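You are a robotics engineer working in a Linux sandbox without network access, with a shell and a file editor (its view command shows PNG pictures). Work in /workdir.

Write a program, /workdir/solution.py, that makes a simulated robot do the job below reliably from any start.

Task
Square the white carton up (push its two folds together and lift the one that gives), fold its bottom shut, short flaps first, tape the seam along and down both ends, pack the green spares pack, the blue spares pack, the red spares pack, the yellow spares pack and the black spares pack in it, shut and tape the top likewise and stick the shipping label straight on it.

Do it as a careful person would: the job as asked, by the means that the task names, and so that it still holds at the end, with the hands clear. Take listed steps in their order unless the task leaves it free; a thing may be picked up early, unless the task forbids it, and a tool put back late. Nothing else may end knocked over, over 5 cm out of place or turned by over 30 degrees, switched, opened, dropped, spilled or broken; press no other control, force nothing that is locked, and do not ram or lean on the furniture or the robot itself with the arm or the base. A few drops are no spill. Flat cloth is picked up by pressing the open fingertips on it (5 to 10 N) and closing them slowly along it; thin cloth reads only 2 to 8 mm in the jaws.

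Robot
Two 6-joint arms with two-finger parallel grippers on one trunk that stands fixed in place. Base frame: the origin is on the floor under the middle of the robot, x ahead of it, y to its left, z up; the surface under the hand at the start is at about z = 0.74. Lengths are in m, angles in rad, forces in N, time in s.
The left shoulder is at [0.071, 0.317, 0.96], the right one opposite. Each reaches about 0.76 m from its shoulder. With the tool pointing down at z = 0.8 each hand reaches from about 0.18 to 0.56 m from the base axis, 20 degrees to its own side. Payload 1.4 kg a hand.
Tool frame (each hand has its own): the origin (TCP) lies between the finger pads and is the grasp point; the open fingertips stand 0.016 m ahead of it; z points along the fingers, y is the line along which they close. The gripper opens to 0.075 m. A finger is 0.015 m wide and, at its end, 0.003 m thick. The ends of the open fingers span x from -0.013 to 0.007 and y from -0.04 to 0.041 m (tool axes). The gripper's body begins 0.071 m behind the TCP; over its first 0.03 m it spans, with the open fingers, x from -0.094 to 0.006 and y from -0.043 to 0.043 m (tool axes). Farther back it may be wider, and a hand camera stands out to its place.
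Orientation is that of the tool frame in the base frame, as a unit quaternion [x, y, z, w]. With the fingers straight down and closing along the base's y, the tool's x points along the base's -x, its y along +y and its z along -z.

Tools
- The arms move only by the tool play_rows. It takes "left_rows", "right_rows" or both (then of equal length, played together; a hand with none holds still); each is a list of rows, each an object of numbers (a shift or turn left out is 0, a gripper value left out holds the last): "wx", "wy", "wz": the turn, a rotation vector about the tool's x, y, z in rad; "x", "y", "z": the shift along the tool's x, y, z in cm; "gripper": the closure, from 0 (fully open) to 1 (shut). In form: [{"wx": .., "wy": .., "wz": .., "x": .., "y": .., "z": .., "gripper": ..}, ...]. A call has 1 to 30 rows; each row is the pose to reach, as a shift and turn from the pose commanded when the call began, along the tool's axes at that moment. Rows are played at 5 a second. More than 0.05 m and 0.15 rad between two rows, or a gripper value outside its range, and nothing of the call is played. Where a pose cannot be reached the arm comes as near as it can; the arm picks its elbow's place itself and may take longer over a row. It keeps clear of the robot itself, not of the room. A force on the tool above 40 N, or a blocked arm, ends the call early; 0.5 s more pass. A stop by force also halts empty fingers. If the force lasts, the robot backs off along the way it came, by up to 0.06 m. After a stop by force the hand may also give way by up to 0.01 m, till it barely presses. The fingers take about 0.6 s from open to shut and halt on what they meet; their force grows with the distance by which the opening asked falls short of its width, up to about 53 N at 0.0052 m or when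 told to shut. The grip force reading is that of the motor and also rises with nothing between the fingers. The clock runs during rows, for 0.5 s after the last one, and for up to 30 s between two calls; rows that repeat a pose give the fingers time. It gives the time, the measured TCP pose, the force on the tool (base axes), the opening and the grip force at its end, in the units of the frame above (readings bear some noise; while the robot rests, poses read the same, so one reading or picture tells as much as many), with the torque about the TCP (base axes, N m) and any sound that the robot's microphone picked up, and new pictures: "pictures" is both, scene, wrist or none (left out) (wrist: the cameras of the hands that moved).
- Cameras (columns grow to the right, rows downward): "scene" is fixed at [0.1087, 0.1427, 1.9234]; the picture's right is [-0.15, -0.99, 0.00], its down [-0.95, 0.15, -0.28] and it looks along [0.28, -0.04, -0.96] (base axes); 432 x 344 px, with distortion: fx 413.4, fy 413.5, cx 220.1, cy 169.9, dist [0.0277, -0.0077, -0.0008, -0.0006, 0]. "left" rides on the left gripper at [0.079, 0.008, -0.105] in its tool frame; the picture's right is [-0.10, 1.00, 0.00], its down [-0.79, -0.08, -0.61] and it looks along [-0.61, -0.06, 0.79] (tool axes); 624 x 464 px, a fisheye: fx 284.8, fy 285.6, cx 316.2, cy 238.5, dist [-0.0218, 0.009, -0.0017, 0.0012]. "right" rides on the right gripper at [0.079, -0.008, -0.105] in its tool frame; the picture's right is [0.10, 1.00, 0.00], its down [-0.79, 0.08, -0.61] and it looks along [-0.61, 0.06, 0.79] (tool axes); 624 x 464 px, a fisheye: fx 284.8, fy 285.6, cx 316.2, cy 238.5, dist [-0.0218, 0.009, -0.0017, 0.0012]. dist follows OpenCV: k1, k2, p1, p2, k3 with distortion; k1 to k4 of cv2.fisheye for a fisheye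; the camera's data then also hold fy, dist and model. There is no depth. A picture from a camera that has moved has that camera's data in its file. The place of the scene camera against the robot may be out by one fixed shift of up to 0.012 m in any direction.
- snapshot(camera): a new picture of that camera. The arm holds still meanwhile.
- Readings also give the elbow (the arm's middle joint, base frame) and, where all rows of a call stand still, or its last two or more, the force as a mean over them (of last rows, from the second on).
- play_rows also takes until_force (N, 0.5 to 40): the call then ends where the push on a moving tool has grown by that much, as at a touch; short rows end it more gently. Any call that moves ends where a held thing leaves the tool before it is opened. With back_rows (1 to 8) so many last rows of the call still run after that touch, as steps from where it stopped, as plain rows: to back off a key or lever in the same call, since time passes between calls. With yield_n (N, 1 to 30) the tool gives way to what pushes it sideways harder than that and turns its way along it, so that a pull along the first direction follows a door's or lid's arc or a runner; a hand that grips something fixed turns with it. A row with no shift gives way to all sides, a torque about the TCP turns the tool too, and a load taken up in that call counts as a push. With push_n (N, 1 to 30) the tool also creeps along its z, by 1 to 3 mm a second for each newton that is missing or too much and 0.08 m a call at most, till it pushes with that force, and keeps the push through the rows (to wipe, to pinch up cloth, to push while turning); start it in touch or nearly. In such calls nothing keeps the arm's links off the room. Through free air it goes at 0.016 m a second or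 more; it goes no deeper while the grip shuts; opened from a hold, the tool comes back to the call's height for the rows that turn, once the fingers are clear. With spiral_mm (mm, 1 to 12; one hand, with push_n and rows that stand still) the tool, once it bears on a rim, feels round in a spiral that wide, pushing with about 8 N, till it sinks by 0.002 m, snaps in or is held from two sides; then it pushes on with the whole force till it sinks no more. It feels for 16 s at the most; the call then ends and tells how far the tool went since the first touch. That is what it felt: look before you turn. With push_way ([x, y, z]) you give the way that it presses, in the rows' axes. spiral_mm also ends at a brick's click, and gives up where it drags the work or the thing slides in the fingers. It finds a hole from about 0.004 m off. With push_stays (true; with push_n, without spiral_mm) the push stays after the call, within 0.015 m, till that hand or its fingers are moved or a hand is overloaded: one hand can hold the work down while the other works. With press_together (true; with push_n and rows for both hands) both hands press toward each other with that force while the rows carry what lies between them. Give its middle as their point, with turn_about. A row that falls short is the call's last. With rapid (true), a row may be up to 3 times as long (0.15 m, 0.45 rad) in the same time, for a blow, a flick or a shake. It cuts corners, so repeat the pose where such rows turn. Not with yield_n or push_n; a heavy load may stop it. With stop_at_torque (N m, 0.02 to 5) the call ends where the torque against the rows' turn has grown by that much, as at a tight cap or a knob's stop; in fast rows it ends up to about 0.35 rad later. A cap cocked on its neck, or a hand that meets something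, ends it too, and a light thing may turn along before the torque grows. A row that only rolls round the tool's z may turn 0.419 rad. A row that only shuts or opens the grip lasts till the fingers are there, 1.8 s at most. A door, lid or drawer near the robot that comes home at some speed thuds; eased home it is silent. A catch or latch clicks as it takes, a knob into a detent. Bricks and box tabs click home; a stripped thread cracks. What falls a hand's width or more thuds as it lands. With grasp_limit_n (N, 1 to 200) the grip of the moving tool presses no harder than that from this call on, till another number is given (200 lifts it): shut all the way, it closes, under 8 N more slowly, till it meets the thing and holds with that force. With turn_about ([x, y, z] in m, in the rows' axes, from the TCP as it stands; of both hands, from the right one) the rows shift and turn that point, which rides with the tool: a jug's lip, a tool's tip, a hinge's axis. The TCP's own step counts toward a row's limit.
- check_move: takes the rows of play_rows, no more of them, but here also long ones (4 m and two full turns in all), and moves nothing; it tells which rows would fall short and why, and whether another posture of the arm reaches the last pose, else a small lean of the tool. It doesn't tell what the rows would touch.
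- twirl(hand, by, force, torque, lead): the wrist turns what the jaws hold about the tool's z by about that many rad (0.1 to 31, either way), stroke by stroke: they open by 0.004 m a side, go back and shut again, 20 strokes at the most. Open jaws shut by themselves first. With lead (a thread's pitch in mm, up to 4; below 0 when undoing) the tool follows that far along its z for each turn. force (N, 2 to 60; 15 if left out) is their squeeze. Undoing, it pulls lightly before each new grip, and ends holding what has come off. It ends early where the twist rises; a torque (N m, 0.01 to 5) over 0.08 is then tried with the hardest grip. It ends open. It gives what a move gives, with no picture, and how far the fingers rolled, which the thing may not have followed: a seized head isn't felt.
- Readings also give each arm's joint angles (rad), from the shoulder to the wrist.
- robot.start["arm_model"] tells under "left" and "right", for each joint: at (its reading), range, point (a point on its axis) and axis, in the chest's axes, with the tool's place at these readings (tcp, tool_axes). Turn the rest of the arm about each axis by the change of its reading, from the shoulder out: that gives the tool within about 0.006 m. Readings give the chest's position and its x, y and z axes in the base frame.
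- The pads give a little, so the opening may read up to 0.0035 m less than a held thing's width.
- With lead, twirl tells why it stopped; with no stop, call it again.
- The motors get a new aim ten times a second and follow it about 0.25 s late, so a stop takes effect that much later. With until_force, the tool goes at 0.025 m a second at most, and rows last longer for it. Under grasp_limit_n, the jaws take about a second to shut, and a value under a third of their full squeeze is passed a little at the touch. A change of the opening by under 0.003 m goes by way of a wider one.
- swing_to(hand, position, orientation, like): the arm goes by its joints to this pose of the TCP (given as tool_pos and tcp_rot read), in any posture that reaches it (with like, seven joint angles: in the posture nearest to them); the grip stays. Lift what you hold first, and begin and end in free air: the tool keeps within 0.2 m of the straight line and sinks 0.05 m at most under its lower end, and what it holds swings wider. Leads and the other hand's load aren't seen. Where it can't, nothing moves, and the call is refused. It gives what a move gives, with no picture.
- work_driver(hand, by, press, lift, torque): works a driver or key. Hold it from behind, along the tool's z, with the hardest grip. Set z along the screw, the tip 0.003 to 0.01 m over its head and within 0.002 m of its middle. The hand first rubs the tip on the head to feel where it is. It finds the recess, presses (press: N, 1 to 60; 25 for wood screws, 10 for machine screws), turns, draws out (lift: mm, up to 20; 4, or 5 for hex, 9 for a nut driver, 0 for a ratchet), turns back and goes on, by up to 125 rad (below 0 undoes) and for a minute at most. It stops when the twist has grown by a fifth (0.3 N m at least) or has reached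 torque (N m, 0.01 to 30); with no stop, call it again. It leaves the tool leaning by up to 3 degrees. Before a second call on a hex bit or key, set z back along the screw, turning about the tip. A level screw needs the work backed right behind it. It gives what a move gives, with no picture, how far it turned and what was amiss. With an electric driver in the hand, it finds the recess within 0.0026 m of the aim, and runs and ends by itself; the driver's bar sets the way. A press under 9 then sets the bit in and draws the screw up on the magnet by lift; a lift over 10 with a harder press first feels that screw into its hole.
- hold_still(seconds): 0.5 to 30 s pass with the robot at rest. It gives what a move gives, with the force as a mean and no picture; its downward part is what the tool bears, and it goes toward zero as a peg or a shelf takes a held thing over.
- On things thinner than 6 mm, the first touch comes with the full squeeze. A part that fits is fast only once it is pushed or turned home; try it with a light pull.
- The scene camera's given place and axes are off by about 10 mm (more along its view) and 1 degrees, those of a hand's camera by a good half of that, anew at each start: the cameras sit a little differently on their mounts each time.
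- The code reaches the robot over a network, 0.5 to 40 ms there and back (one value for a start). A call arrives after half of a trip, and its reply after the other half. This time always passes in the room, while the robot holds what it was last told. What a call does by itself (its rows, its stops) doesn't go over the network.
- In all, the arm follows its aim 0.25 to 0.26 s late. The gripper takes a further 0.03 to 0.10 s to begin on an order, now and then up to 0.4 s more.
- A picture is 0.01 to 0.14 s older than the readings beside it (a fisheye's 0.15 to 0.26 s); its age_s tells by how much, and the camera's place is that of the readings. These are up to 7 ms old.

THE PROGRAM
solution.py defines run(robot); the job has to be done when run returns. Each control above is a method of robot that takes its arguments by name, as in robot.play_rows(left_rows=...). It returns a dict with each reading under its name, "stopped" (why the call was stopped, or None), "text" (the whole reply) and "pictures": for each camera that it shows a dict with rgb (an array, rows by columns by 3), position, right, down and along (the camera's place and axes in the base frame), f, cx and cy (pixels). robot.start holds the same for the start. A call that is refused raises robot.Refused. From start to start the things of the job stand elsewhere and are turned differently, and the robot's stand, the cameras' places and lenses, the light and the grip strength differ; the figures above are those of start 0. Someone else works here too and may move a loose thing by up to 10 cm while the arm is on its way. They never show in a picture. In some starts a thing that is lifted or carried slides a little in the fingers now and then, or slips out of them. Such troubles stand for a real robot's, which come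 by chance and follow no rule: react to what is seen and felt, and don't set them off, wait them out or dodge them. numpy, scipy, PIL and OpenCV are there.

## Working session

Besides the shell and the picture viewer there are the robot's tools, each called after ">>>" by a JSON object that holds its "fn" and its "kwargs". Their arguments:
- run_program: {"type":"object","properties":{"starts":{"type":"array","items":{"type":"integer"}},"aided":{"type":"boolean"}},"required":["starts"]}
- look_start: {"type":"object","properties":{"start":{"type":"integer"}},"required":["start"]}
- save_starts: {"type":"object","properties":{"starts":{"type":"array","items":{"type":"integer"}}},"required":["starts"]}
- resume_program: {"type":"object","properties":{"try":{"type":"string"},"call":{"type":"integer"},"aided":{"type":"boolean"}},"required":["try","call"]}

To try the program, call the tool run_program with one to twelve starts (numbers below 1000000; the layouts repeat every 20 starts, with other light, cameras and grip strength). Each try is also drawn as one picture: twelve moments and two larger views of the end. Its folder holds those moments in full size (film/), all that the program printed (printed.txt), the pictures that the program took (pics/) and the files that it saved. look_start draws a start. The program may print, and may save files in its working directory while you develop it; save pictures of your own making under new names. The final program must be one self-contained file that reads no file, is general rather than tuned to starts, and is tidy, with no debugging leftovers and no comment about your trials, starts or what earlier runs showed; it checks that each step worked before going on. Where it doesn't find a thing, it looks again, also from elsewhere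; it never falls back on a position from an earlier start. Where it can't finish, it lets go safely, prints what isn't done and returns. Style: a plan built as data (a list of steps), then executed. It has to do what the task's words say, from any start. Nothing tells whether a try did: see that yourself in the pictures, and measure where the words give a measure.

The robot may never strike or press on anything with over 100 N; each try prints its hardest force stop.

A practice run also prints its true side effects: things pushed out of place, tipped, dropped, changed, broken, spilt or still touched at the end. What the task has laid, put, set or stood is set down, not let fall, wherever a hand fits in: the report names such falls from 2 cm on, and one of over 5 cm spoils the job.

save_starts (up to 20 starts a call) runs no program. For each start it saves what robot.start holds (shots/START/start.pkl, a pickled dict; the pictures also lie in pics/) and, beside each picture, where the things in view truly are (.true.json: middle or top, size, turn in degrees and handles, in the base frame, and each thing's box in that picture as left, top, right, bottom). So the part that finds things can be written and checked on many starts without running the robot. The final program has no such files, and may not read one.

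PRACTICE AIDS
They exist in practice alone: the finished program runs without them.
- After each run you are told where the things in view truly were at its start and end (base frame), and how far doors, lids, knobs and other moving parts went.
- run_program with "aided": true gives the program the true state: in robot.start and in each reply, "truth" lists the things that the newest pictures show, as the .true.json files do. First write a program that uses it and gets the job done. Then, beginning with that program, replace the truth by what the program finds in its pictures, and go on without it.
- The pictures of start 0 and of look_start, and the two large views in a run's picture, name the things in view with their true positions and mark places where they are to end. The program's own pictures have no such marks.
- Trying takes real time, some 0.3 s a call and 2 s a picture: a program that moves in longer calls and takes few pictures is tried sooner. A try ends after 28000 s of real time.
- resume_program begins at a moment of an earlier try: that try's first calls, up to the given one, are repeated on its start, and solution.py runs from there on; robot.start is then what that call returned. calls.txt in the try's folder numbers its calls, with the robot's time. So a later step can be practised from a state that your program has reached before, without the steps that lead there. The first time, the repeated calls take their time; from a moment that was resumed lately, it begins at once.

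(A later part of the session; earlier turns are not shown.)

```bash
cd /workdir && cat src/b_rig.py src/c_cam.py src/dev.py
```

```text
from a_base import *

STIFFNESS = np.array([250.0, 250.0, 250.0, 12.0, 12.0, 10.0])
STICTION = rad([0.08, 0.2, 0.2, 0.45, 0.55, 0.45])
NOTHING = np.zeros((0, 4))
JAWS = 0.075


def opening(closure):
    return JAWS * (1 - closure)


def closure_for(width):
    return float(np.clip(1 - width / JAWS, 0, 1))


class Trouble(Exception):
    """A step did not come out as it should."""


class Goal:
    """A tool pose, given by where a point of the tool is to be, with the push it gives there and the closure."""

    def __init__(self, spot, R, point=(0, 0, 0), push=(0, 0, 0), grip=None):
        self.spot, self.R, self.grip = np.array(spot, float), R, grip
        self.point, self.push = np.array(point, float), np.array(push, float)
        self.p = self.spot - R @ self.point

    def but(self, shift=(0, 0, 0), **changes):
        return Goal(**{"spot": self.spot + shift, "R": self.R, "point": self.point, "push": self.push, **changes})

    def toward(self, other, share):
        mix = lambda a, b: a + share * (b - a)
        return Goal(mix(self.p + self.R @ other.point, other.spot), self.R @ turned(share * rotvec(self.R.T @ other.R)),
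                    other.point, mix(self.push, other.push), other.grip)


class Arm:
    """One arm: how its readings are off, what it carries and what it was last told."""

    def __init__(self, hand, reply):
        self.hand, self.side = hand, SIDE[hand]
        self.errors = np.zeros(15)
        self.load, self.burden = None, NOTHING
        self.trim = np.zeros(6)
        self.drag = np.zeros(6)
        self.read(reply)
        self.told = self.reading
        self.aim = self.q
        self.goal = Goal(*self.pose())
        camera, (p, R) = reply["pictures"][hand], self.reading
        self.eye = R.T @ (camera["position"] - p), R.T @ axes(camera["along"], camera["right"])

    def read(self, reply):
        self.reading = np.array(reply[self.hand + "_tool_pos"]), Rot.from_quat(reply[self.hand + "_tcp_rot"]).as_matrix()
        self.q = joints_for(self.hand, *self.reading)[0]
        self.width = reply[self.hand + "_gripper_width"]

    def pose(self, q=None, errors=None):
        """Where the tool truly is at these motor angles."""
        errors = self.errors if errors is None else errors
        P, R = arm_points(self.hand, (self.q if q is None else q) + errors[:6])
        return P[4] + errors[6:9], R

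    def camera(self, q, errors=None):
        errors = self.errors if errors is None else errors
        p, R = self.pose(q, errors)
        return p + R @ (self.eye[0] + errors[9:12]), R @ self.eye[1] @ turned(errors[12:])

    def where(self, point=TIP):
        p, R = self.pose()
        return p + R @ point

    def motors(self, goal):
        """Motor angles for a goal, and their least margin to a limit."""
        q, spare = joints_for(self.hand, goal.p - self.errors[6:9], goal.R)
        q = q - self.errors[:6]
        return q, min(np.min(q - Q_LOW), np.min(Q_HIGH - q)) + min(spare, 0)

    def margin(self, goal):
        return self.motors(goal)[1]

    def order(self, goal):
        """The pose to ask for, so that the soft joints come to rest at the goal."""
        q, margin = self.motors(goal)
        if margin < -0.06:
            raise Trouble(f"the {self.hand} hand does not reach {goal.spot.round(3)}")
        torque = joint_torques(self.hand, q + self.errors[:6], goal.point, goal.push)
        if self.load:
            torque = torque + joint_torques(self.hand, q + self.errors[:6], self.load[1], UP * self.load[0])
        self.drag = np.clip(self.drag + 3 * (q - self.aim), -STICTION, STICTION)
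        self.aim = q
        P, R = arm_points(self.hand, np.clip(q + torque / STIFFNESS + self.drag + self.trim, Q_LOW - 0.01, Q_HIGH + 0.01))
        return P[4], R


class Rig:
    """Both arms, moved by goals in the base frame."""

    def __init__(self, robot):
        self.robot = robot
        self.left, self.right = self.arms = [Arm(hand, robot.start) for hand in SIDE]

    def other(self, arm):
        return self.right if arm is self.left else self.left

    def note(self, reply):
        self.last = reply
        for arm in self.arms:
            arm.read(reply)

    def swing(self, arm, goal):
        """Go to a goal by the joints; this also makes the commanded pose known again."""
        p, R = arm.order(goal)
        self.note(self.robot.swing_to(hand=arm.hand, position=p.tolist(), orientation=Rot.from_matrix(R).as_quat().tolist()))
        self.check_stop([arm])
        arm.told, arm.goal = (p, R), goal

    def check_stop(self, arms):
        if self.last["stopped"]:
            for arm in arms:
                arm.told, arm.aim, arm.goal = arm.reading, arm.q, Goal(*arm.pose())
            raise Trouble("the move was stopped: " + self.last["stopped"])

    def between(self, arm, a, b, share, by_joints):
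        goal = a.toward(b, share)
        if by_joints and share < 1:
            qa, qb = arm.motors(a)[0], arm.motors(b)[0]
            p, R = arm.pose(qa + share * (qb - qa))
            goal = Goal(p + R @ goal.point, R, goal.point, goal.push, goal.grip)
        return goal

    def move(self, goals, speed=0.15, spin=0.65, by_joints=False, rest=0, **options):
        """Take each arm through its goals, all arms in step."""
        goals = {arm: [arm.goal] + (g if isinstance(g, list) else [g]) for arm, g in goals.items()}
        paths = {arm: [] for arm in goals}
        for k in range(1, max(map(len, goals.values()))):
            legs = {arm: (g[min(k - 1, len(g) - 1)], g[min(k, len(g) - 1)]) for arm, g in goals.items()}
            seconds = 0.2
            for arm, leg in legs.items():
                probe = [self.between(arm, *leg, share, by_joints) for share in np.linspace(0, 1, 7 if by_joints else 2)]
                for a, b in zip(probe, probe[1:]):
                    seconds = max(seconds, (len(probe) - 1) * max(np.linalg.norm(b.p - a.p) / speed, np.linalg.norm(rotvec(a.R.T @ b.R)) / spin))
            n = int(np.ceil(5 * seconds - 1e-6))
            for arm, leg in legs.items():
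                paths[arm] += [self.between(arm, *leg, (i + 1) / n, by_joints) for i in range(n)]
        self.play({arm: path + path[-1:] * rest for arm, path in paths.items()}, **options)

    def play(self, paths, **options):
        steps, before = [], {arm: Goal(*arm.told) for arm in paths}
        for goals in zip(*paths.values()):
            now = {arm: Goal(*arm.order(goal), grip=goal.grip) for arm, goal in zip(paths, goals)}
            n = int(1 + max(max(np.linalg.norm(now[arm].p - before[arm].p) / 0.049,
                                np.linalg.norm(rotvec(before[arm].R.T @ now[arm].R)) / 0.147) for arm in paths))
            steps += [{arm: before[arm].toward(now[arm], (i + 1) / n) for arm in paths} for i in range(n)]
            before = now
        while steps:
            rows = {arm.hand + "_rows": [] for arm in paths}
            count = 0
            for step in steps[:30]:
                turns = {arm: rotvec(arm.told[1].T @ step[arm].R) for arm in paths}
                if max(map(np.linalg.norm, turns.values())) > 2.6:
                    break
                count += 1
                for arm, goal in step.items():
                    values = [*(100 * arm.told[1].T @ (goal.p - arm.told[0])), *turns[arm]] + [goal.grip] * (goal.grip is not None)
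                    rows[arm.hand + "_rows"].append(dict(zip(("x", "y", "z", "wx", "wy", "wz", "gripper"), map(float, values))))
            self.note(self.robot.play_rows(**rows, **options))
            self.check_stop(paths)
            for arm, goal in steps[count - 1].items():
                arm.told = goal.p, goal.R
            steps = steps[count:]
        for arm, path in paths.items():
            arm.goal = path[-1].but()

    def grip(self, closure, *arms, **options):
        self.play({arm: [arm.goal.but(grip=closure)] for arm in arms}, **options)
from a_base import *


class Camera:
    """A fisheye picture with its lens and its place in the base frame."""

    def __init__(self, picture, p, R):
        self.rgb, self.p, self.R = np.ascontiguousarray(picture["rgb"]), p, R
        self.f = np.array([picture["f"], picture.get("fy", picture["f"])])
        self.c = np.array([picture["cx"], picture["cy"]])
        self.k = np.r_[1, picture.get("dist", [])][::-1]

    def pixels(self, points):
        v = (np.asarray(points, float) - self.p) @ self.R
        r = np.hypot(v[..., 0], v[..., 1]) + 1e-12
        angle = np.arctan2(r, v[..., 2])
        return v[..., :2] * (angle * np.polyval(self.k, np.minimum(angle, 1.5) ** 2) / r)[..., None] * self.f + self.c

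    def rays(self, pixels):
        """Unit rays through pixels, in the camera's axes."""
        n = (pixels - self.c) / self.f
        angle = r = np.linalg.norm(n, axis=1) + 1e-12
        for _ in range(6):
            angle = r / np.polyval(self.k, np.minimum(angle, 1.5) ** 2)
        return np.c_[n * (np.sin(angle) / r)[:, None], np.cos(angle)]

    def sample(self, points, image):
        uv = self.pixels(points).astype(np.float32)
        return cv2.remap(image, uv[..., 0], uv[..., 1], cv2.INTER_LINEAR)
from b_rig import *
import sys,time,pickle,glob,os,traceback,copy
np.set_printoptions(precision=3,suppress=True,linewidth=200)
class Spy:
    """wraps robot: logs and keeps truth"""
    def __init__(s,robot):
        s.r=robot; s.start=robot.start; s.Refused=robot.Refused; s.T={}; s.n=0; s.log=[]; s.upd(robot.start); s.t0=time.time()
    def upd(s,r):
        for t in r.get('truth',[]):
            n=t['name'].replace('white carton ','')
            if n=='spares pack': n={0.09:'green',0.085:'blue',0.075:'red',0.062:'yellow',0.06:'black'}.get(max(t['size']),n)
            t['n']=s.n; s.T[n]=t
    def __getattr__(s,name):
        if name.startswith('__'): raise AttributeError(name)
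        def f(**kw):
            r=getattr(s.r,name)(**kw); s.n+=1; s.upd(r)
            s.log.append((s.n,name,kw,{k:v for k,v in r.items() if k not in('pictures',)}))
            for k in r:
                if 'sound' in k or 'heard' in k or 'short' in k: print(f'  #{s.n}',k,r[k])
            return r
        return f
    def ang(s,only=''):
        o=''
        for n,t in sorted(s.T.items()):
            if 'now' in t and t['n']==s.n and (only in n or 'wall' in n): o+=' '+''.join(w[0] for w in n.split())+f"={t['now']:.0f}"
        return o
    def show(s,*names):
        for n in names:
            t=s.T.get(n)
            if t: print('   ',n,{k:v for k,v in t.items() if k in('centre','top','yaw','tilt','pivot','axis','now')},'' if t['n']==s.n else 'STALE')
def st(g,tag='',arms=None):
    for a in arms or g.arms:
        G=a.goal; print(f'#{g.robot.n} t={g.last["clock"]} {tag} {a.hand[0]}',a.where(G.point),'err',((a.where(G.point)-G.spot)*1000).round(1),np.degrees(rotvec(a.pose()[1]@G.R.T)).round(1),'F',g.last[a.hand+'_contact_force'],'w',a.width,'m %.2f'%a.margin(G))
def tip(spot,R,**k): return Goal(spot,R,TIP,**k)
def session(fn):
    """decorator: builds spy and rig, restores the arms on resume, saves logs"""
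    def run(robot):
        S=Spy(robot); marks=[]
        key=lambda r:np.r_[r['clock']*.002,r['left_tool_pos'],r['right_tool_pos'],r['left_gripper_width'],r['right_gripper_width']]
        if robot.start.get('clock',0)>0:
            best=(9,None)
            for f in sorted(glob.glob('/workdir/runs/*/arms.pkl'))[-60:]:
                for k,*a in pickle.load(open(f,'rb')):
                    d=np.abs(k-key(robot.start)).max()
                    if d<=best[0]: best=(d,a)
            if best[0]>.003: print('NO AIM',best[0])
            g=Rig.__new__(Rig); g.robot=S; g.arms,S.n,T=best[1]; S.T={**T,**S.T}; g.left,g.right=g.arms; g.note(robot.start)
        else:
            g=Rig(S); g.last=robot.start
            for k,e in pickle.load(open('/workdir/w/errors.pkl','rb')):
                if np.abs(k-robot.start['pictures']['scene']['position']).max()<1e-4:
                    for a in g.arms: a.errors=e[a.hand]; a.goal=Goal(*a.pose())
        def w(*a,_f=g.play,**k):
            try: _f(*a,**k)
            finally: marks.append((key(g.last),copy.deepcopy(g.arms),S.n,dict(S.T)))
        g.play=w; g.snap=lambda *c:[S.snapshot(camera=x) for x in c]
        try: fn(S,g)
        except Exception: print([f'{f.name}:{f.lineno}' for f in traceback.extract_tb(sys.exc_info()[2])],repr(sys.exc_info()[1])[:200])
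        finally:
            pickle.dump(marks,open('arms.pkl','wb')); pickle.dump(S.log,open('log.pkl','wb')); print('real',round(time.time()-S.t0))
    return run
```

```bash
cd /workdir && cat src/d_see.py src/e_world.py
```

```text
from c_cam import *
from e_world import *

CELL = 0.003
GREENNESS, WARMTH = np.float32([-0.6, 1, -0.4]), np.float32([1, 0, -1])
CARD_TINT = np.float32([0.37, 0.25, 0.33])
HUES = {"red": (0, 24), "tape": (32, 16), "yellow": (49, 16), "green": (135, 40), "blue": (212, 30)}


def near(value, width):
    return np.clip(2 - 2 * np.abs(value) / width, 0, 1)


def ramp(value, zero, one):
    return np.clip((value - zero) / (one - zero), 0, 1)


def log_colours(rgb, blur):
    return np.log(cv2.GaussianBlur(rgb.astype(np.float32), (0, 0), blur) + 2)


def table_colour(camera):
    """The colour that the bare table has in this camera: the commonest pale green at table height."""
    seen = camera.sample(grid(np.arange(0.2, 0.7, 0.005), np.arange(-0.45, 0.6, 0.005), TABLE), log_colours(camera.rgb, 1.5)).reshape(-1, 3)
    seen = seen[(seen[:, 1] > np.log(60)) & (np.abs(seen @ WARMTH + 0.07) < 0.25)]
    counts, bins = np.histogram(seen @ GREENNESS, np.arange(0.08, 0.22, 0.005))
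    like = np.abs(seen @ GREENNESS - bins[np.argmax(np.convolve(counts, np.ones(5), "same"))]) < 0.02
    return np.median(seen[like], 0)


class View(Camera):
    """A hand's picture with maps (0 to 255) of what looks like bare table, white card and so on, and of what is not hidden."""

    def __init__(self, arm, picture, table):
        super().__init__(picture, *arm.camera(arm.q))
        self.arm, self.q = arm, arm.q
        self.log = log_colours(self.rgb, 0.7) - table
        tint = cv2.GaussianBlur(self.log, (0, 0), 0.8)
        green, warm, light = tint @ GREENNESS, tint @ WARMTH, tint[..., 1]
        hue, depth, value = cv2.split(cv2.cvtColor(np.exp(self.log - CARD_TINT), cv2.COLOR_RGB2HSV))
        maps = {look: near(wrap(hue - middle, 360), width) * ramp(depth, 0.27, 0.42) * ramp(value, 0.1, 0.18) for look, (middle, width) in HUES.items()}
        maps["table"] = near(green - 0.015, 0.09) * near(warm, 0.2) * near(light + 0.15, 0.8)
        maps["card"] = near(green + 0.115, 0.085) * near(warm - 0.03, 0.25) * ramp(light, -0.5, -0.3)
        maps["black"] = ramp(value, 0.5, 0.35) * ramp(depth, 0.5, 0.35) * (1 - maps["table"])
        maps["pale"] = ramp(value, 0.5, 0.7) * ramp(depth, 0.4, 0.25) * (1 - maps["table"])
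        self.maps = {look: np.uint8(255 * share) for look, share in maps.items()}
        self.maps.update({"not " + look: 255 - self.maps[look] for look in ("table", "card", "red")})
        self.clear = cv2.erode(np.uint8(self.rgb.max(2) > 7), np.ones((3, 3)))

    def hide(self, corners):
        """Mark what a convex body covers as hidden."""
        points = np.linspace(corners[:, None], corners, 9).reshape(-1, 3)
        sight = (points - self.p) @ self.R
        points = points[sight[:, 2] > 0.1 * np.linalg.norm(sight, axis=1)]
        if len(points) > 2:
            cv2.fillConvexPoly(self.clear, cv2.convexHull(self.pixels(points).astype(np.int32)), 0)

    def hide_balls(self, balls):
        for ball, distance in zip(balls, np.linalg.norm(balls[:, :3] - self.p, axis=1)):
            if (ball[:3] - self.p) @ self.R[:, 2] > 0.1 * distance:
                cv2.circle(self.clear, self.pixels(ball[:3]).astype(int).tolist(), int(self.f[0] * (ball[3] + 0.012) / distance), 0, -1)

    def shows(self, look, points):
        """How much each point of a grid looks like this (0 to 1), or nan where it is hidden."""
        return np.where(self.sample(points, self.clear), self.sample(points, self.maps[look]) / 255, np.nan)

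    def silhouette(self, corners):
        """The pairs of corners that bound a convex body in this picture."""
        d = corners - self.p
        d /= np.linalg.norm(d, axis=1)[:, None]
        d = d @ axes(d.sum(0), self.R[:, 0] + self.R[:, 1] * 0.01)
        hull = cv2.convexHull((1000 * d[:, :2] / np.maximum(d[:, 2:], 0.02)).astype(np.float32), returnPoints=False)[:, 0]
        return np.c_[hull, np.roll(hull, -1)]

    def edges(self, frame, outline, reach):
        """Where the picture shows an outline: the edges' ends (in the frame's axes) and the rays to them (camera axes)."""
        corners, inside, outside = outline
        ends = corners[self.silhouette(frame(corners))]
        counts = np.round(np.linalg.norm(ends[:, 1] - ends[:, 0], axis=1) / 0.008).astype(int)
        share = np.concatenate([(np.arange(n) + 1) / (n + 1) for n in counts])[:, None]
        ends = np.repeat(ends, counts, axis=0)
        a, b = frame(ends[:, 0]), frame(ends[:, 1])
        uv = self.pixels(a + share * (b - a))
        along = self.pixels(a + (share + 1e-3) * (b - a)) - uv
        normal = along[:, ::-1] * [1, -1] / np.linalg.norm(along, axis=1)[:, None]
        steps = np.arange(-reach, reach + 1.0)

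        def across(image, offset):
            at = (uv[:, None] + normal[:, None] * (steps + offset)[:, None]).astype(np.float32)
            return cv2.remap(image, at[..., 0], at[..., 1], cv2.INTER_LINEAR).astype(float)

        score = np.minimum(sum(across(self.maps[inside], -k) for k in (2.5, 3.5, 5)), sum(across(self.maps[outside], k) for k in (2.5, 3.5, 5))) / 765
        slope = np.linalg.norm(across(self.log, 0.7) - across(self.log, -0.7), axis=2)
        worth = (score > 0.45) * score * np.sqrt(slope) * (1 - 0.3 * (steps / reach) ** 2) * across(self.clear, 0)
        row, best = np.arange(len(uv)), np.argmax(worth[:, 1:-1], 1) + 1
        low, top, high = (slope[row, best + k] for k in (-1, 0, 1))
        found = (worth[row, best] > 0) & (top > 0.03)
        shift = steps[best] + np.clip(0.5 * (high - low) / np.maximum(2 * top - low - high, 1e-6), -1, 1)
        return ends[found], self.rays(uv + normal * shift[:, None])[found]


def search(views, pattern, low, high, yaws):
    """How well (0 to 1) the views show a pattern at the best place in an area, and that place."""
    pad = int(max(np.linalg.norm(points, axis=1).max() for *_, points in pattern) / CELL) + 2
    xs, ys = (a + CELL * np.arange(-pad, (b - a) / CELL + pad) for a, b in zip(low, high))
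    layers = {}
    for height in {height for _, height, _ in pattern}:
        cells, looks = grid(xs, ys, TABLE + height), {look for look, level, _ in pattern if level == height}
        sums, weight = dict.fromkeys(looks, 0.003), 0.01
        for view in views:
            sight, uv = cells - view.p, view.pixels(cells).astype(np.float32)
            worth = cv2.remap(view.clear, uv, None, cv2.INTER_NEAREST) * np.minimum(0.285 * sight[..., 2] / np.sum(sight ** 2, -1), 1) ** 2
            sums = {look: sums[look] + worth / 255 * cv2.remap(view.maps[look], uv, None, cv2.INTER_LINEAR) for look in looks}
            weight = weight + worth
        layers.update({(look, height): np.float32(sums[look] / weight) for look in looks})
    best = -1, None
    for yaw in yaws:
        match = 1
        for look, height, points in pattern:
            kernel = np.zeros((2 * pad + 1,) * 2, np.float32)
            np.add.at(kernel, tuple(np.round(points @ rz(yaw).T / CELL + pad).astype(int).T[:2]), 1 / len(points))
            match = match * np.maximum(cv2.matchTemplate(layers[look, height], kernel, cv2.TM_CCORR), 0) ** (1 / len(pattern))
        i, j = np.unravel_index(np.argmax(match), match.shape)
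        if match[i, j] > best[0]:
            best = match[i, j], standing(xs[i + pad], ys[j + pad], yaw)
    return best


def fit(views, things, reaches, extra=np.zeros(0), place_cameras=lambda extra: []):
    """Shift and turn things on the table, and with them any unknowns of the cameras, till their outlines match the views.

    place_cameras applies those unknowns and gives how unlikely they are. The result is, for each thing, how many points
    of its outline match.
    """
    start = np.array([[*thing.frame.p[:2], thing.frame.yaw] for thing in things])
    levels = np.array([thing.frame.p[2] for thing in things])
    values = np.r_[start.ravel(), extra]
    for reach in reaches:
        found = [(i, k, *view.edges(thing.frame, outline, reach)) for i, view in enumerate(views) for k, thing in enumerate(things) for outline in thing.outlines]
        of_view, of_thing = (np.concatenate([np.full(len(item[3]), item[n]) for item in found]) for n in (0, 1))
        ends, rays = (np.concatenate([item[n] for item in found]) for n in (2, 3))

        def misses(values):
            x, y, yaw = values[:start.size].reshape(-1, 3)[of_thing].T[..., None]
            c, s = np.cos(yaw), np.sin(yaw)
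            sight = np.stack([x + c * ends[..., 0] - s * ends[..., 1], y + s * ends[..., 0] + c * ends[..., 1], levels[of_thing, None] + ends[..., 2]], -1)
            sight -= np.array([view.p for view in views])[of_view, None]
            normal = np.cross(sight[:, 0], sight[:, 1])
            return 290 * np.einsum("ni,nij,nj->n", normal, np.array([view.R for view in views])[of_view], rays) / np.linalg.norm(normal, axis=1)

        def residuals(values, weights):
            doubts = place_cameras(values[start.size:])
            return np.r_[weights * misses(values), doubts, ((values[:start.size].reshape(-1, 3) - start) / [0.03, 0.03, 0.3]).ravel()]

        for _ in range(4):
            weights = 0.5 / np.hypot(reach / 6, misses(values))
            r = residuals(values, weights)
            J = np.array([residuals(values + step, weights) - r for step in 1e-6 * np.eye(len(values))]).T / 1e-6
            values = values - np.linalg.solve(J.T @ J, J.T @ r)
            place_cameras(values[start.size:])
        for thing, place, level in zip(things, values[:start.size].reshape(-1, 3), levels):
            thing.frame = standing(*place, level)
    return np.bincount(of_thing, np.abs(misses(values)) < 2, len(things))
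from b_body import *

HALF_WIDTH, HALF_LENGTH, HALF_DEPTH, FLAP, SKIN = 0.087, 0.122, 0.0505, 0.085, 0.002
HALF_TUBE = HALF_DEPTH + FLAP
SHORT_HINGE = -0.0035
LEFT_FOLD, RIGHT_FOLD = 0.1178, -0.286
PACKS = {"green": (0.09, 0.052, 0.04), "blue": (0.085, 0.05, 0.032), "red": (0.075, 0.045, 0.026),
         "yellow": (0.062, 0.04, 0.03), "black": (0.06, 0.036, 0.024)}
LABEL = (0.114, 0.076, 0.0)
FEEDER_TOP = 0.075
ROLL, ROLLER = np.array([0.13, 0.027, 0.029]), np.array([0.232, -0.03, 0.029])
TABLE_SIZE = np.array([0.7, 1.2])


def block(size, middle=(0, 0, 0)):
    """The eight corners of a box."""
    return (np.indices((2, 2, 2)).reshape(3, -1).T - 0.5) * size + middle


def resting(size, x=0.0, y=0.0):
    return block(size, (x, y, size[2] / 2))


def corners_of(box, margin=0.0):
    return Frame(box[:, 3], box[:, :3])(block(2 * (box[:, 4] + margin)))


def drum(middle, radius, heights, count=20):
    return np.array([middle + rz(a) @ [radius, 0, z] for a in np.arange(count) * 2 * np.pi / count for z in heights])


def grid(xs, ys, z=0.0):
    return np.stack(np.broadcast_arrays(np.asarray(xs)[:, None], ys, z), -1)


def patch(half_x, half_y, x=0.0, y=0.0, rim=1.0):
    """Points that fill a rectangle, or a band this wide along the inside of its rim."""
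    points = grid(*(np.linspace(-half, half, 1 + int(half / 0.001)) for half in (half_x, half_y))).reshape(-1, 3)
    return points[(np.abs(points[:, :2]) > [half_x - rim, half_y - rim]).any(1)] + [x, y, 0]


def ring(inner, outer, middle):
    points = patch(outer, outer)
    return points[np.abs(2 * np.linalg.norm(points, axis=1) - inner - outer) <= outer - inner] + middle * [1, 1, 0]


class Thing:
    """Something that stands on the table.

    solids are the corners of the boxes that it fills; outlines are (corners, look inside, look outside) of convex parts
    whose edges show in pictures; pattern is (look, height, points) for what shows from above.
    """

    def __init__(self, solids, outlines=(), pattern=(), frame=None):
        self.solids, self.outlines, self.pattern, self.frame = solids, outlines, pattern, frame

    def boxes(self):
        return [self.frame.box(np.ptp(part, axis=0), (part.max(0) + part.min(0)) / 2) for part in self.solids]

    def balls(self):
        """Balls, in its own axes, that outline it."""
        balls = []
        for part in self.solids:
            radius = np.clip(np.ptp(part, axis=0).min() / 2, 0.002, 0.016)
            steps = [np.linspace(a + radius, b - radius, 1 + int((b - a) / 0.033)) for a, b in zip(part.min(0), part.max(0))]
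            balls += [[*middle, radius] for middle in product(*steps)]
        return np.array(balls)

    def moved(self, frame):
        return Thing(self.solids, self.outlines, self.pattern, frame)


def make_pack(colour):
    length, width, height = PACKS[colour]
    shape = resting(PACKS[colour])
    return Thing([shape], [(shape, "not table", "table")],
                 [(colour, height, patch(length / 2, width / 2, rim=0.005)), ("pale", height, patch(length / 2 - 0.008, width / 2 - 0.008)),
                  ("table", height / 2, patch(length / 2 + 0.025, width / 2 + 0.025, rim=0.012))])


def make_gun():
    """The tape gun lying on its side, x along the handle from the handle's middle."""
    handle = block((0.124, 0.023, 0.032), (0, 0, ROLL[2]))
    roll = [block(size, ROLL) for size in ((0.106, 0.06, 0.056), (0.06, 0.106, 0.056))]
    return Thing([handle, *roll, block((0.07, 0.036, 0.056), ROLLER + [-0.021, 0.004, 0])],
                 [(handle, "red", "not red"), (drum(ROLL, 0.053, (-0.024, 0.024)), "tape", "table")],
                 [("red", 0.045, patch(0.055, 0.008)), ("tape", 0.054, ring(0.039, 0.05, ROLL)), ("red", 0.055, ring(0, 0.033, ROLL))])


def make_feeder():
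    """The label feeder, x along the offered label from that label's middle and away from its free end."""
    label = block(LABEL, (0, 0, FEEDER_TOP))
    return Thing([resting((0.118, 0.12, FEEDER_TOP), 0.027), label], [(label, "card", "not card")],
                 [("pale", FEEDER_TOP, patch(0.055, 0.036, rim=0.006)), ("black", FEEDER_TOP, patch(0.008, 0.05, 0.07)),
                  ("black", FEEDER_TOP, np.r_[patch(0.04, 0.006, 0.02, 0.048), patch(0.04, 0.006, 0.02, -0.048)]),
                  ("pale", FEEDER_TOP, patch(0.008, 0.034, -0.046))])


def make_sheet():
    """The instruction sheet that leans back on its stand, from the middle of its foot."""
    steps = [resting((0.2 - 0.025 * k, 0.43, 0.045 * (k + 1)), 0.1 + 0.0125 * k) for k in range(6)]
    face = np.array([[0.15 * k, y, 0.003 + 0.255 * k] for y in (-0.21, 0.21) for k in (0, 1)])
    return Thing(steps, [(face, "card", "table")],
                 [("card", 0, patch(0.008, 0.2, 0.012)), ("table", 0, patch(0.008, 0.2, -0.012))]
                 + [("table", 0, patch(0.01, 0.02, 0, y)) for y in (-0.24, 0.24)])


def make_table():
    """The table from its near right corner, with the wall that may stand at its right end."""
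    return Thing([block((2.0, 0.2, 2.0), (0.3, -0.115, 0))], [],
                 [("table", 0, patch(0.012, 0.4, 0.014, 0.4)), ("not table", 0, patch(0.012, 0.4, -0.014, 0.4)),
                  ("table", 0, patch(0.25, 0.012, 0.25, 0.014)), ("not table", 0, patch(0.25, 0.012, 0.25, -0.014))])


UNSEEN = Thing([resting((1.0, 2.0, 0.08), 0.6), resting((0.5, 2.0, 0.3), 0.8), block((2.0, 0.2, 2.0), (0.5, -0.57, 0))], frame=standing(0, 0, 0))
FLAP_WAYS = {"far": X, "near": -X, "left": Y, "right": -Y}


class Carton(Thing):
    """The carton; its frame lies on the table under its body's middle, y along its long side.

    Its stance is flat, tube (lying, both ends open), on flaps (bottom up), on side (bottom shut) or upright; slant is
    the angle of a tube's end walls; flaps holds the angles, in degrees, of the flaps that are uppermost.
    """

    def __init__(self, frame, stance="flat", slant=90, shut=0):
        self.frame, self.stance, self.slant = frame, stance, slant
        self.flaps = dict.fromkeys(FLAP_WAYS, shut) if stance in ("on flaps", "upright") else {}
        self.hollow = False

    @property
    def solids(self):
        width, length = 2 * (HALF_WIDTH + SKIN), 2 * (HALF_LENGTH + SKIN)
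        if self.stance == "flat":
            section = [(LEFT_FOLD, 0), (LEFT_FOLD, 0.0078), (-0.05, 0.0137), (RIGHT_FOLD, 0.0137), (RIGHT_FOLD, 0.006), (-0.12, 0)]
            return [np.array([[x, y, z] for x in (-HALF_TUBE, HALF_TUBE) for y, z in section])]
        if self.stance == "tube":
            return [resting((2 * HALF_TUBE, length, width)) @ np.array([X, Y, [0, -np.cos(rad(self.slant)), np.sin(rad(self.slant))]])]
        if self.stance == "on side":
            return [resting((HALF_TUBE + HALF_DEPTH + SKIN, length, width), (SKIN - FLAP) / 2)]
        return [resting((width, length, self.top.p[2] - TABLE + SKIN))]

    @property
    def outlines(self):
        return [(self.solids[0], "card", "table")]

    @property
    def middle(self):
        return self.frame.then(UP * {"on flaps": HALF_TUBE + 0.0005, "upright": HALF_DEPTH + SKIN}.get(self.stance, HALF_WIDTH + SKIN))

    @property
    def top(self):
        """A frame between the hinges of the upper long flaps."""
        return self.middle.then(UP * HALF_DEPTH)

    def flap_boxes(self):
        boxes = []
        for name, angle in self.flaps.items():
            way = FLAP_WAYS[name]
            out, half = (HALF_WIDTH, HALF_LENGTH) if way[0] else (HALF_LENGTH, HALF_WIDTH)
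            hinge = self.top.then(way * out, axes(UP, way) @ ry(-rad(angle)))
            boxes.append(hinge.box((2 * SKIN, 2 * half, FLAP), UP * FLAP / 2))
        return boxes

    def boxes(self):
        if not self.hollow:
            return super().boxes() + self.flap_boxes()
        height = self.top.p[2] - TABLE + FLAP
        return [self.frame.box(np.where(way, 0.02, [0.2, 0.27, height]), way * [HALF_WIDTH + 0.008, HALF_LENGTH + 0.008, 0] + UP * height / 2)
                for way in FLAP_WAYS.values()]


FLAT_MIDDLE = (LEFT_FOLD + RIGHT_FOLD) / 2
FLAT_PATTERN = [("card", 0.01, patch(0.133, 0.2, rim=0.04)), ("not card", 0.0, patch(0.16, 0.227, rim=0.022))]
```

```bash
cd /workdir && cat src/f_plan.py src/g_eyes.py
```

```text
from b_rig import *
from e_world import *
from scipy.sparse.csgraph import dijkstra

LEVER = np.array([0.45, 0.45, 0.35, 0.25, 0.2, 0.12])
ROOMY = 0.025
FINGERS, PALM_END = slice(12, 32), 44


class Planner:
    """Finds poses and ways that are within reach and clear of the robot and of the things on the table."""

    def __init__(self, rig, things):
        self.rig, self.things = rig, things
        self.dice = np.random.default_rng(0)

    def outline(self, arm, q, width=None, burden=None):
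        tool = np.r_[hand_balls(arm.width if width is None else width), arm.burden if burden is None else burden]
        return arm_balls(arm.hand, q + arm.errors[:6], tool) + [*arm.errors[6:9], 0]

    def posed(self, arm, goal=None, **shape):
        return self.outline(arm, arm.motors(goal or arm.goal)[0], **shape)

    def gauge(self, arm, touch=(), things=None, partner=None, **shape):
        """A function that gives the arm's least gap at given motor angles; fingers and load may touch the named things."""
        things = self.things if things is None else things
        hard = np.array(TRUNK + [box for name, thing in things.items() if name not in touch for box in thing.boxes()])
        soft = np.array([box for name in touch if name in things for box in things[name].boxes()])
        if partner is None:
            partner = self.posed(self.rig.other(arm))

        def gap(q):
            balls = self.outline(arm, q, **shape)
            body = np.delete(balls[:PALM_END], FINGERS, 0)[2:]
            above = balls[:, 2] - balls[:, 3] - TABLE
            least = min(box_gaps(balls[2:], hard).min(), above.min() + (ROOMY if touch else 0), above[FINGERS.stop:PALM_END].min(),
                        ball_gaps(balls[FINGERS.start:], balls[:7]).min() + 0.01)
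            if len(soft):
                least = min(least, box_gaps(body, soft).min())
            return min(least, ball_gaps(balls, partner).min()) if len(partner) else least
        return gap

    def rate(self, arm, goals, gap, beat=-1.0):
        """The least room, in metres, that these goals leave to joint limits and obstacles."""
        least, angles = ROOMY, []
        for goal in goals:
            q, margin = arm.motors(goal)
            least = min(least, 0.15 * margin)
            if least <= beat:
                return least
            angles.append(q)
        for q in angles:
            least = min(least, gap(q))
            if least <= beat:
                break
        return least

    def best(self, arm, options, goals_for, beat=-1.0, **scene):
        """The room left by the option whose goals leave the most, and that option; earlier ones are preferred."""
        gap, choice = self.gauge(arm, **scene), None
        for option in options:
            room = self.rate(arm, goals_for(*option), gap, beat + 0.001)
            if room > beat + 0.001:
                beat, choice = room, option
                if room >= ROOMY - 0.001:
                    break
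        return beat, choice

    def choose(self, arm, what, options, goals_for, **scene):
        room, choice = self.best(arm, options, goals_for, -0.008, **scene)
        if choice is None:
            raise Trouble(f"the {arm.hand} hand has no room to {what}")
        return choice

    def route(self, arm, goal, **scene):
        """Goals that take the arm by its joints to a goal, round whatever is in the way."""
        gap = self.gauge(arm, width=max(arm.width, opening(goal.grip)) if goal.grip is not None else None, **scene)
        ends = np.array([arm.motors(arm.goal)[0], arm.motors(goal)[0]])
        slack = np.array([gap(q) for q in ends])

        def free(q):
            return gap(q) > min(ROOMY, *(slack + 0.1 * np.linalg.norm((ends - q) * LEVER, axis=1))) - 0.004

        def passable(a, b):
            steps = np.linspace(a, b, 3 + int(np.linalg.norm((b - a) * LEVER) / 0.02))[1:-1]
            return all(map(free, steps[self.dice.permutation(len(steps))]))

        nodes, verdicts = list(ends), {}
        for count in (0, 40, 80, 160):
            for _ in range(count):
                end = (arm.goal, goal)[self.dice.integers(2)]
                q = arm.motors(end.but(UP * self.dice.uniform(0, 0.2) - end.R[:, 2] * self.dice.uniform(0, 0.08) + self.dice.normal(0, 0.03, 3)))[0]
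                q = q + self.dice.integers(2) * (self.dice.random(6) * (ends[self.dice.integers(2)] - q) + self.dice.normal(0, count / 300, 6))
                q = np.clip(q, Q_LOW + 0.03, Q_HIGH - 0.03)
                if free(q) and np.allclose(arm.motors(Goal(*arm.pose(q)))[0], q):
                    nodes.append(q)
            cost = np.linalg.norm((np.array(nodes)[:, None] - nodes) * LEVER, axis=2) + 0.02
            while True:
                for (i, j), verdict in verdicts.items():
                    cost[i, j] = cost[j, i] = cost[i, j] * verdict
                before = dijkstra(cost, indices=1, return_predecessors=True)[1]
                if before[0] < 0:
                    break
                path = [0]
                while path[-1] != 1:
                    leg = tuple(sorted((path[-1], before[path[-1]])))
                    if leg not in verdicts:
                        verdicts[leg] = passable(nodes[leg[0]], nodes[leg[1]])
                    if not verdicts[leg]:
                        break
                    path.append(before[path[-1]])
                else:
                    return [Goal(*arm.pose(nodes[k])) for k in path[1:-1]] + [goal]
        raise Trouble(f"the {arm.hand} hand finds no clear way to {goal.spot.round(3)}")

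    def go(self, goals, rest=0, speed=0.22, **scene):
        """Take the arms to their goals through free air: together if that is clear, else one after the other."""
        pace = dict(speed=speed, spin=0.72, by_joints=True, rest=rest)
        if len(goals) == 2:
            ways = {arm: self.route(arm, goal, partner=(), **scene) for arm, goal in goals.items()}
            legs = max(map(len, ways.values()))
            tracks = []
            for arm, way in ways.items():
                angles = [arm.motors(goal)[0] for goal in [arm.goal] + way + way[-1:] * (legs - len(way))]
                tracks.append([self.outline(arm, q) for a, b in zip(angles, angles[1:]) for q in np.linspace(a, b, 16)])
            gaps = [ball_gaps(*pair).min() for pair in zip(*tracks)]
            if min(gaps) > min(ROOMY, gaps[0], gaps[-1]) - 0.002:
                return self.rig.move(ways, **pace)
            if ball_gaps(tracks[0][-1], tracks[1][0]).min() < ball_gaps(tracks[0][0], tracks[1][-1]).min():
                goals = dict(reversed(goals.items()))
        for arm, goal in goals.items():
            self.rig.move({arm: self.route(arm, goal, **scene)}, **pace)

    def viewpoint(self, arm, target, distance, slope, swing, roll=0):
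        """The goal that has the hand's camera look at a target, which shows a little above the fingers."""
        x, y = (target - arm_base(arm.hand))[:2]
        sight = rz(np.arctan2(y, x) - arm.side * rad(swing)) @ ry(rad(slope)) @ axes(X, -Y) @ rz(arm.side * rad(roll))
        return Goal(target - sight[:, 2] * distance, sight @ rx(-0.25) @ arm.eye[1].T, arm.eye[0])

    def varied_views(self, arm, target, count):
        """Clear viewpoints that differ as much as may be in the joints, in an order that is short to travel."""
        gap = self.gauge(arm)
        goals = [self.viewpoint(arm, target, *option) for option in product((0.34, 0.42), (42, 55, 70), (-30, 0, 30, 60), (-80, -40, 0, 40, 80))]
        goals = [goal for goal in goals if self.rate(arm, [goal], gap, 0.02) > 0.02]
        angles = np.array([arm.motors(goal)[0] for goal in [arm.goal] + goals]) * [1, 1, 1, 1, 1.3, 0.8]
        apart = np.linalg.norm(angles[:, None] - angles, axis=2)
        chosen, tour = [0], [0]
        while len(chosen) <= count:
            chosen.append(np.argmax(apart[chosen].min(0)))
        while len(tour) < len(set(chosen)):
            tour.append(min(set(chosen) - set(tour), key=apart[tour[-1]].__getitem__))
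        return [goals[k - 1] for k in tour[1:]]


def at_rest(arm):
    return Goal([0.27, 0.33 * arm.side, 0.99], rz(-arm.side * 0.8) @ DOWN)
from d_see import *
from f_plan import *

USUAL_ERRORS = np.r_[0.006, 0.01, 0.012, 0.06, 0.025, 0.04, [0.02] * 3, [0.006] * 3, [0.01] * 3]
TIP_CORNERS = np.array([[0.0058, side * 0.039, 0.0155] for side in (-1, 1)])
WIDE, CLOSE = (40, 28, 18, 10, 6, 4), (12, 7, 4)


class Eyes:
    """Looks with the hands' cameras and keeps the places of the things up to date."""

    def __init__(self, planner):
        self.planner, self.rig, self.things = planner, planner.rig, planner.things
        self.table_colours = {}

    def view(self, arm):
        """A new picture by this hand, with the robot masked out."""
        picture = self.rig.robot.snapshot(camera=arm.hand)["pictures"][arm.hand]
        if arm not in self.table_colours:
            self.table_colours[arm] = table_colour(Camera(picture, *arm.camera(arm.q)))
        view = View(arm, picture, self.table_colours[arm])
        own, other = (self.planner.outline(each, each.q) for each in (arm, self.rig.other(arm)))
        view.hide_balls(np.r_[own[:7], other])
        view.hide(corners_of(TRUNK[0]))
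        for part in (*np.split(own[FINGERS], 2), own[FINGERS.stop:][:6]):
            view.hide((part[:, None, :3] + (part[:, None, 3:] + 0.003) * np.r_[np.eye(3), -np.eye(3)]).reshape(-1, 3))
        return view

    def look(self, arms, target, distance=0.32, slope=55, swing=0):
        """Views of a point from about this far, this steeply and this much from the hand's own side."""
        changes = sorted(product((0, 1, 2, -1), (0, 1, -1, 2), (0, 1, -1, 2, -2), (0, 2, -2)), key=np.linalg.norm)
        options = [(distance + 0.04 * d, slope + 10 * s, swing + 20 * w, 20 * r) for d, s, w, r in changes]
        goals, partner = {}, () if len(arms) == 2 else None
        for arm in arms:
            aim = lambda *option: [self.planner.viewpoint(arm, target, *option)]
            goals[arm] = aim(*self.planner.choose(arm, "look", options, aim, partner=partner))[0]
            partner = self.planner.posed(arm, goals[arm])
        self.planner.go(goals, rest=2)
        return [self.view(arm) for arm in arms]

    def fingertips(self, views):
        """The pixels of a hand's open fingertips: the ends of what stays dark in all of its views."""
        light = np.percentile([view.log[..., 1] for view in views], 70, axis=0)
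        tips = []
        for u, v in views[0].pixels(Frame(*views[0].arm.pose(views[0].q))(TIP_CORNERS)).astype(int) - 35:
            rows, columns = np.nonzero(cv2.resize(light[v:v + 70, u:u + 70], None, fx=4, fy=4, interpolation=cv2.INTER_CUBIC) < -0.45)
            if not len(rows):
                raise Trouble("a fingertip does not show in its hand's pictures")
            tips.append([u + (columns[rows < rows.min() + 6].mean() - 1.5) / 4, v + (rows.min() - 1.5) / 4])
        return np.array(tips)

    def calibrate(self, views, things, reaches):
        """Find how each arm's readings and camera are off, from varied views of the same things."""
        own = {arm: [view for view in views if view.arm is arm] for arm in self.rig.arms}
        tips = {arm: self.fingertips(own[arm]) for arm in own}
        middles = {arm: arm_base(arm.hand) + [0.3, 0, -0.15] for arm in own}

        def place_cameras(errors):
            doubts = []
            for arm, arm_errors in zip(own, np.split(errors, 2)):
                arm.errors = arm_errors
                for view in own[arm]:
                    view.p, view.R = arm.camera(view.q)
                doubts += [arm.errors / USUAL_ERRORS, (view.pixels(Frame(*arm.pose(view.q))(TIP_CORNERS)) - tips[arm]).ravel() / 0.6,
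                           (arm.pose(joints_for(arm.hand, middles[arm], DOWN)[0])[0] - middles[arm]) / 0.002]
            return np.concatenate(doubts)

        matches = fit(views, things, reaches, np.concatenate([arm.errors for arm in own]), place_cameras)
        for arm in own:
            arm.goal = Goal(*arm.pose(arm.aim))
        return matches

    def spot(self, thing, views, low, high, yaws=range(0, 360, 8)):
        """Place a thing where the views show it within an area; tells whether they do."""
        match, frame = search(views, thing.pattern, low, high, rad(yaws))
        seen = thing.moved(frame)
        if match < 0.48 or thing.outlines and fit(views, [seen], CLOSE)[0] < 8:
            return False
        thing.frame = seen.frame
        return True

    def spot_near(self, thing, views, within=0.13):
        return self.spot(thing, views, thing.frame.p[:2] - within, thing.frame.p[:2] + within)

    def find(self, arm, name):
        """Look for a thing round its last place, from one side after another."""
        thing = self.things[name]
        for distance, slope, swing, within in ((0.28, 65, 0, 0.13), (0.38, 60, 40, 0.25), (0.4, 55, -30, 0.4)):
            if self.spot_near(thing, self.look([arm], thing.frame(np.vstack(thing.solids).mean(0)), distance, slope, swing), within):
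                return thing
        raise Trouble(f"the {name} is not to be seen")

    def carton_views(self, views):
        for view, box in product(views, self.things["carton"].flap_boxes()):
            if abs(box[2, 2]) > 0.1:
                view.hide(corners_of(box, 0.008))
        return views

    def match_carton(self, views):
        """Fit the carton to the views, from its last place or else from places round it; tells whether it matches."""
        carton = self.things["carton"]
        last, best = carton.frame, (0, carton.frame)
        for shift in sorted(product((0, -0.07, 0.07), repeat=2), key=np.linalg.norm):
            carton.frame = last.then([*shift, 0])
            matches = fit(views, [carton], WIDE)[0]
            if matches > best[0]:
                best = matches, carton.frame
            if matches >= 35 * len(views):
                break
        found = best[0] >= 20 * len(views)
        carton.frame = best[1] if found else last
        return found

    def find_carton(self, arms=None):
        """Look at the carton, from one side after another till it is found; gives the views."""
        carton = self.things["carton"]
        for distance, slope, swing in ((0.36, 50, 15), (0.42, 55, 35), (0.42, 60, -10)):
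            views = self.carton_views(self.look(arms or self.rig.arms, carton.frame(carton.solids[0].mean(0)), distance, slope, swing))
            if self.match_carton(views):
                return views
        raise Trouble(f"the carton is not to be seen as it should be ({carton.stance})")
```

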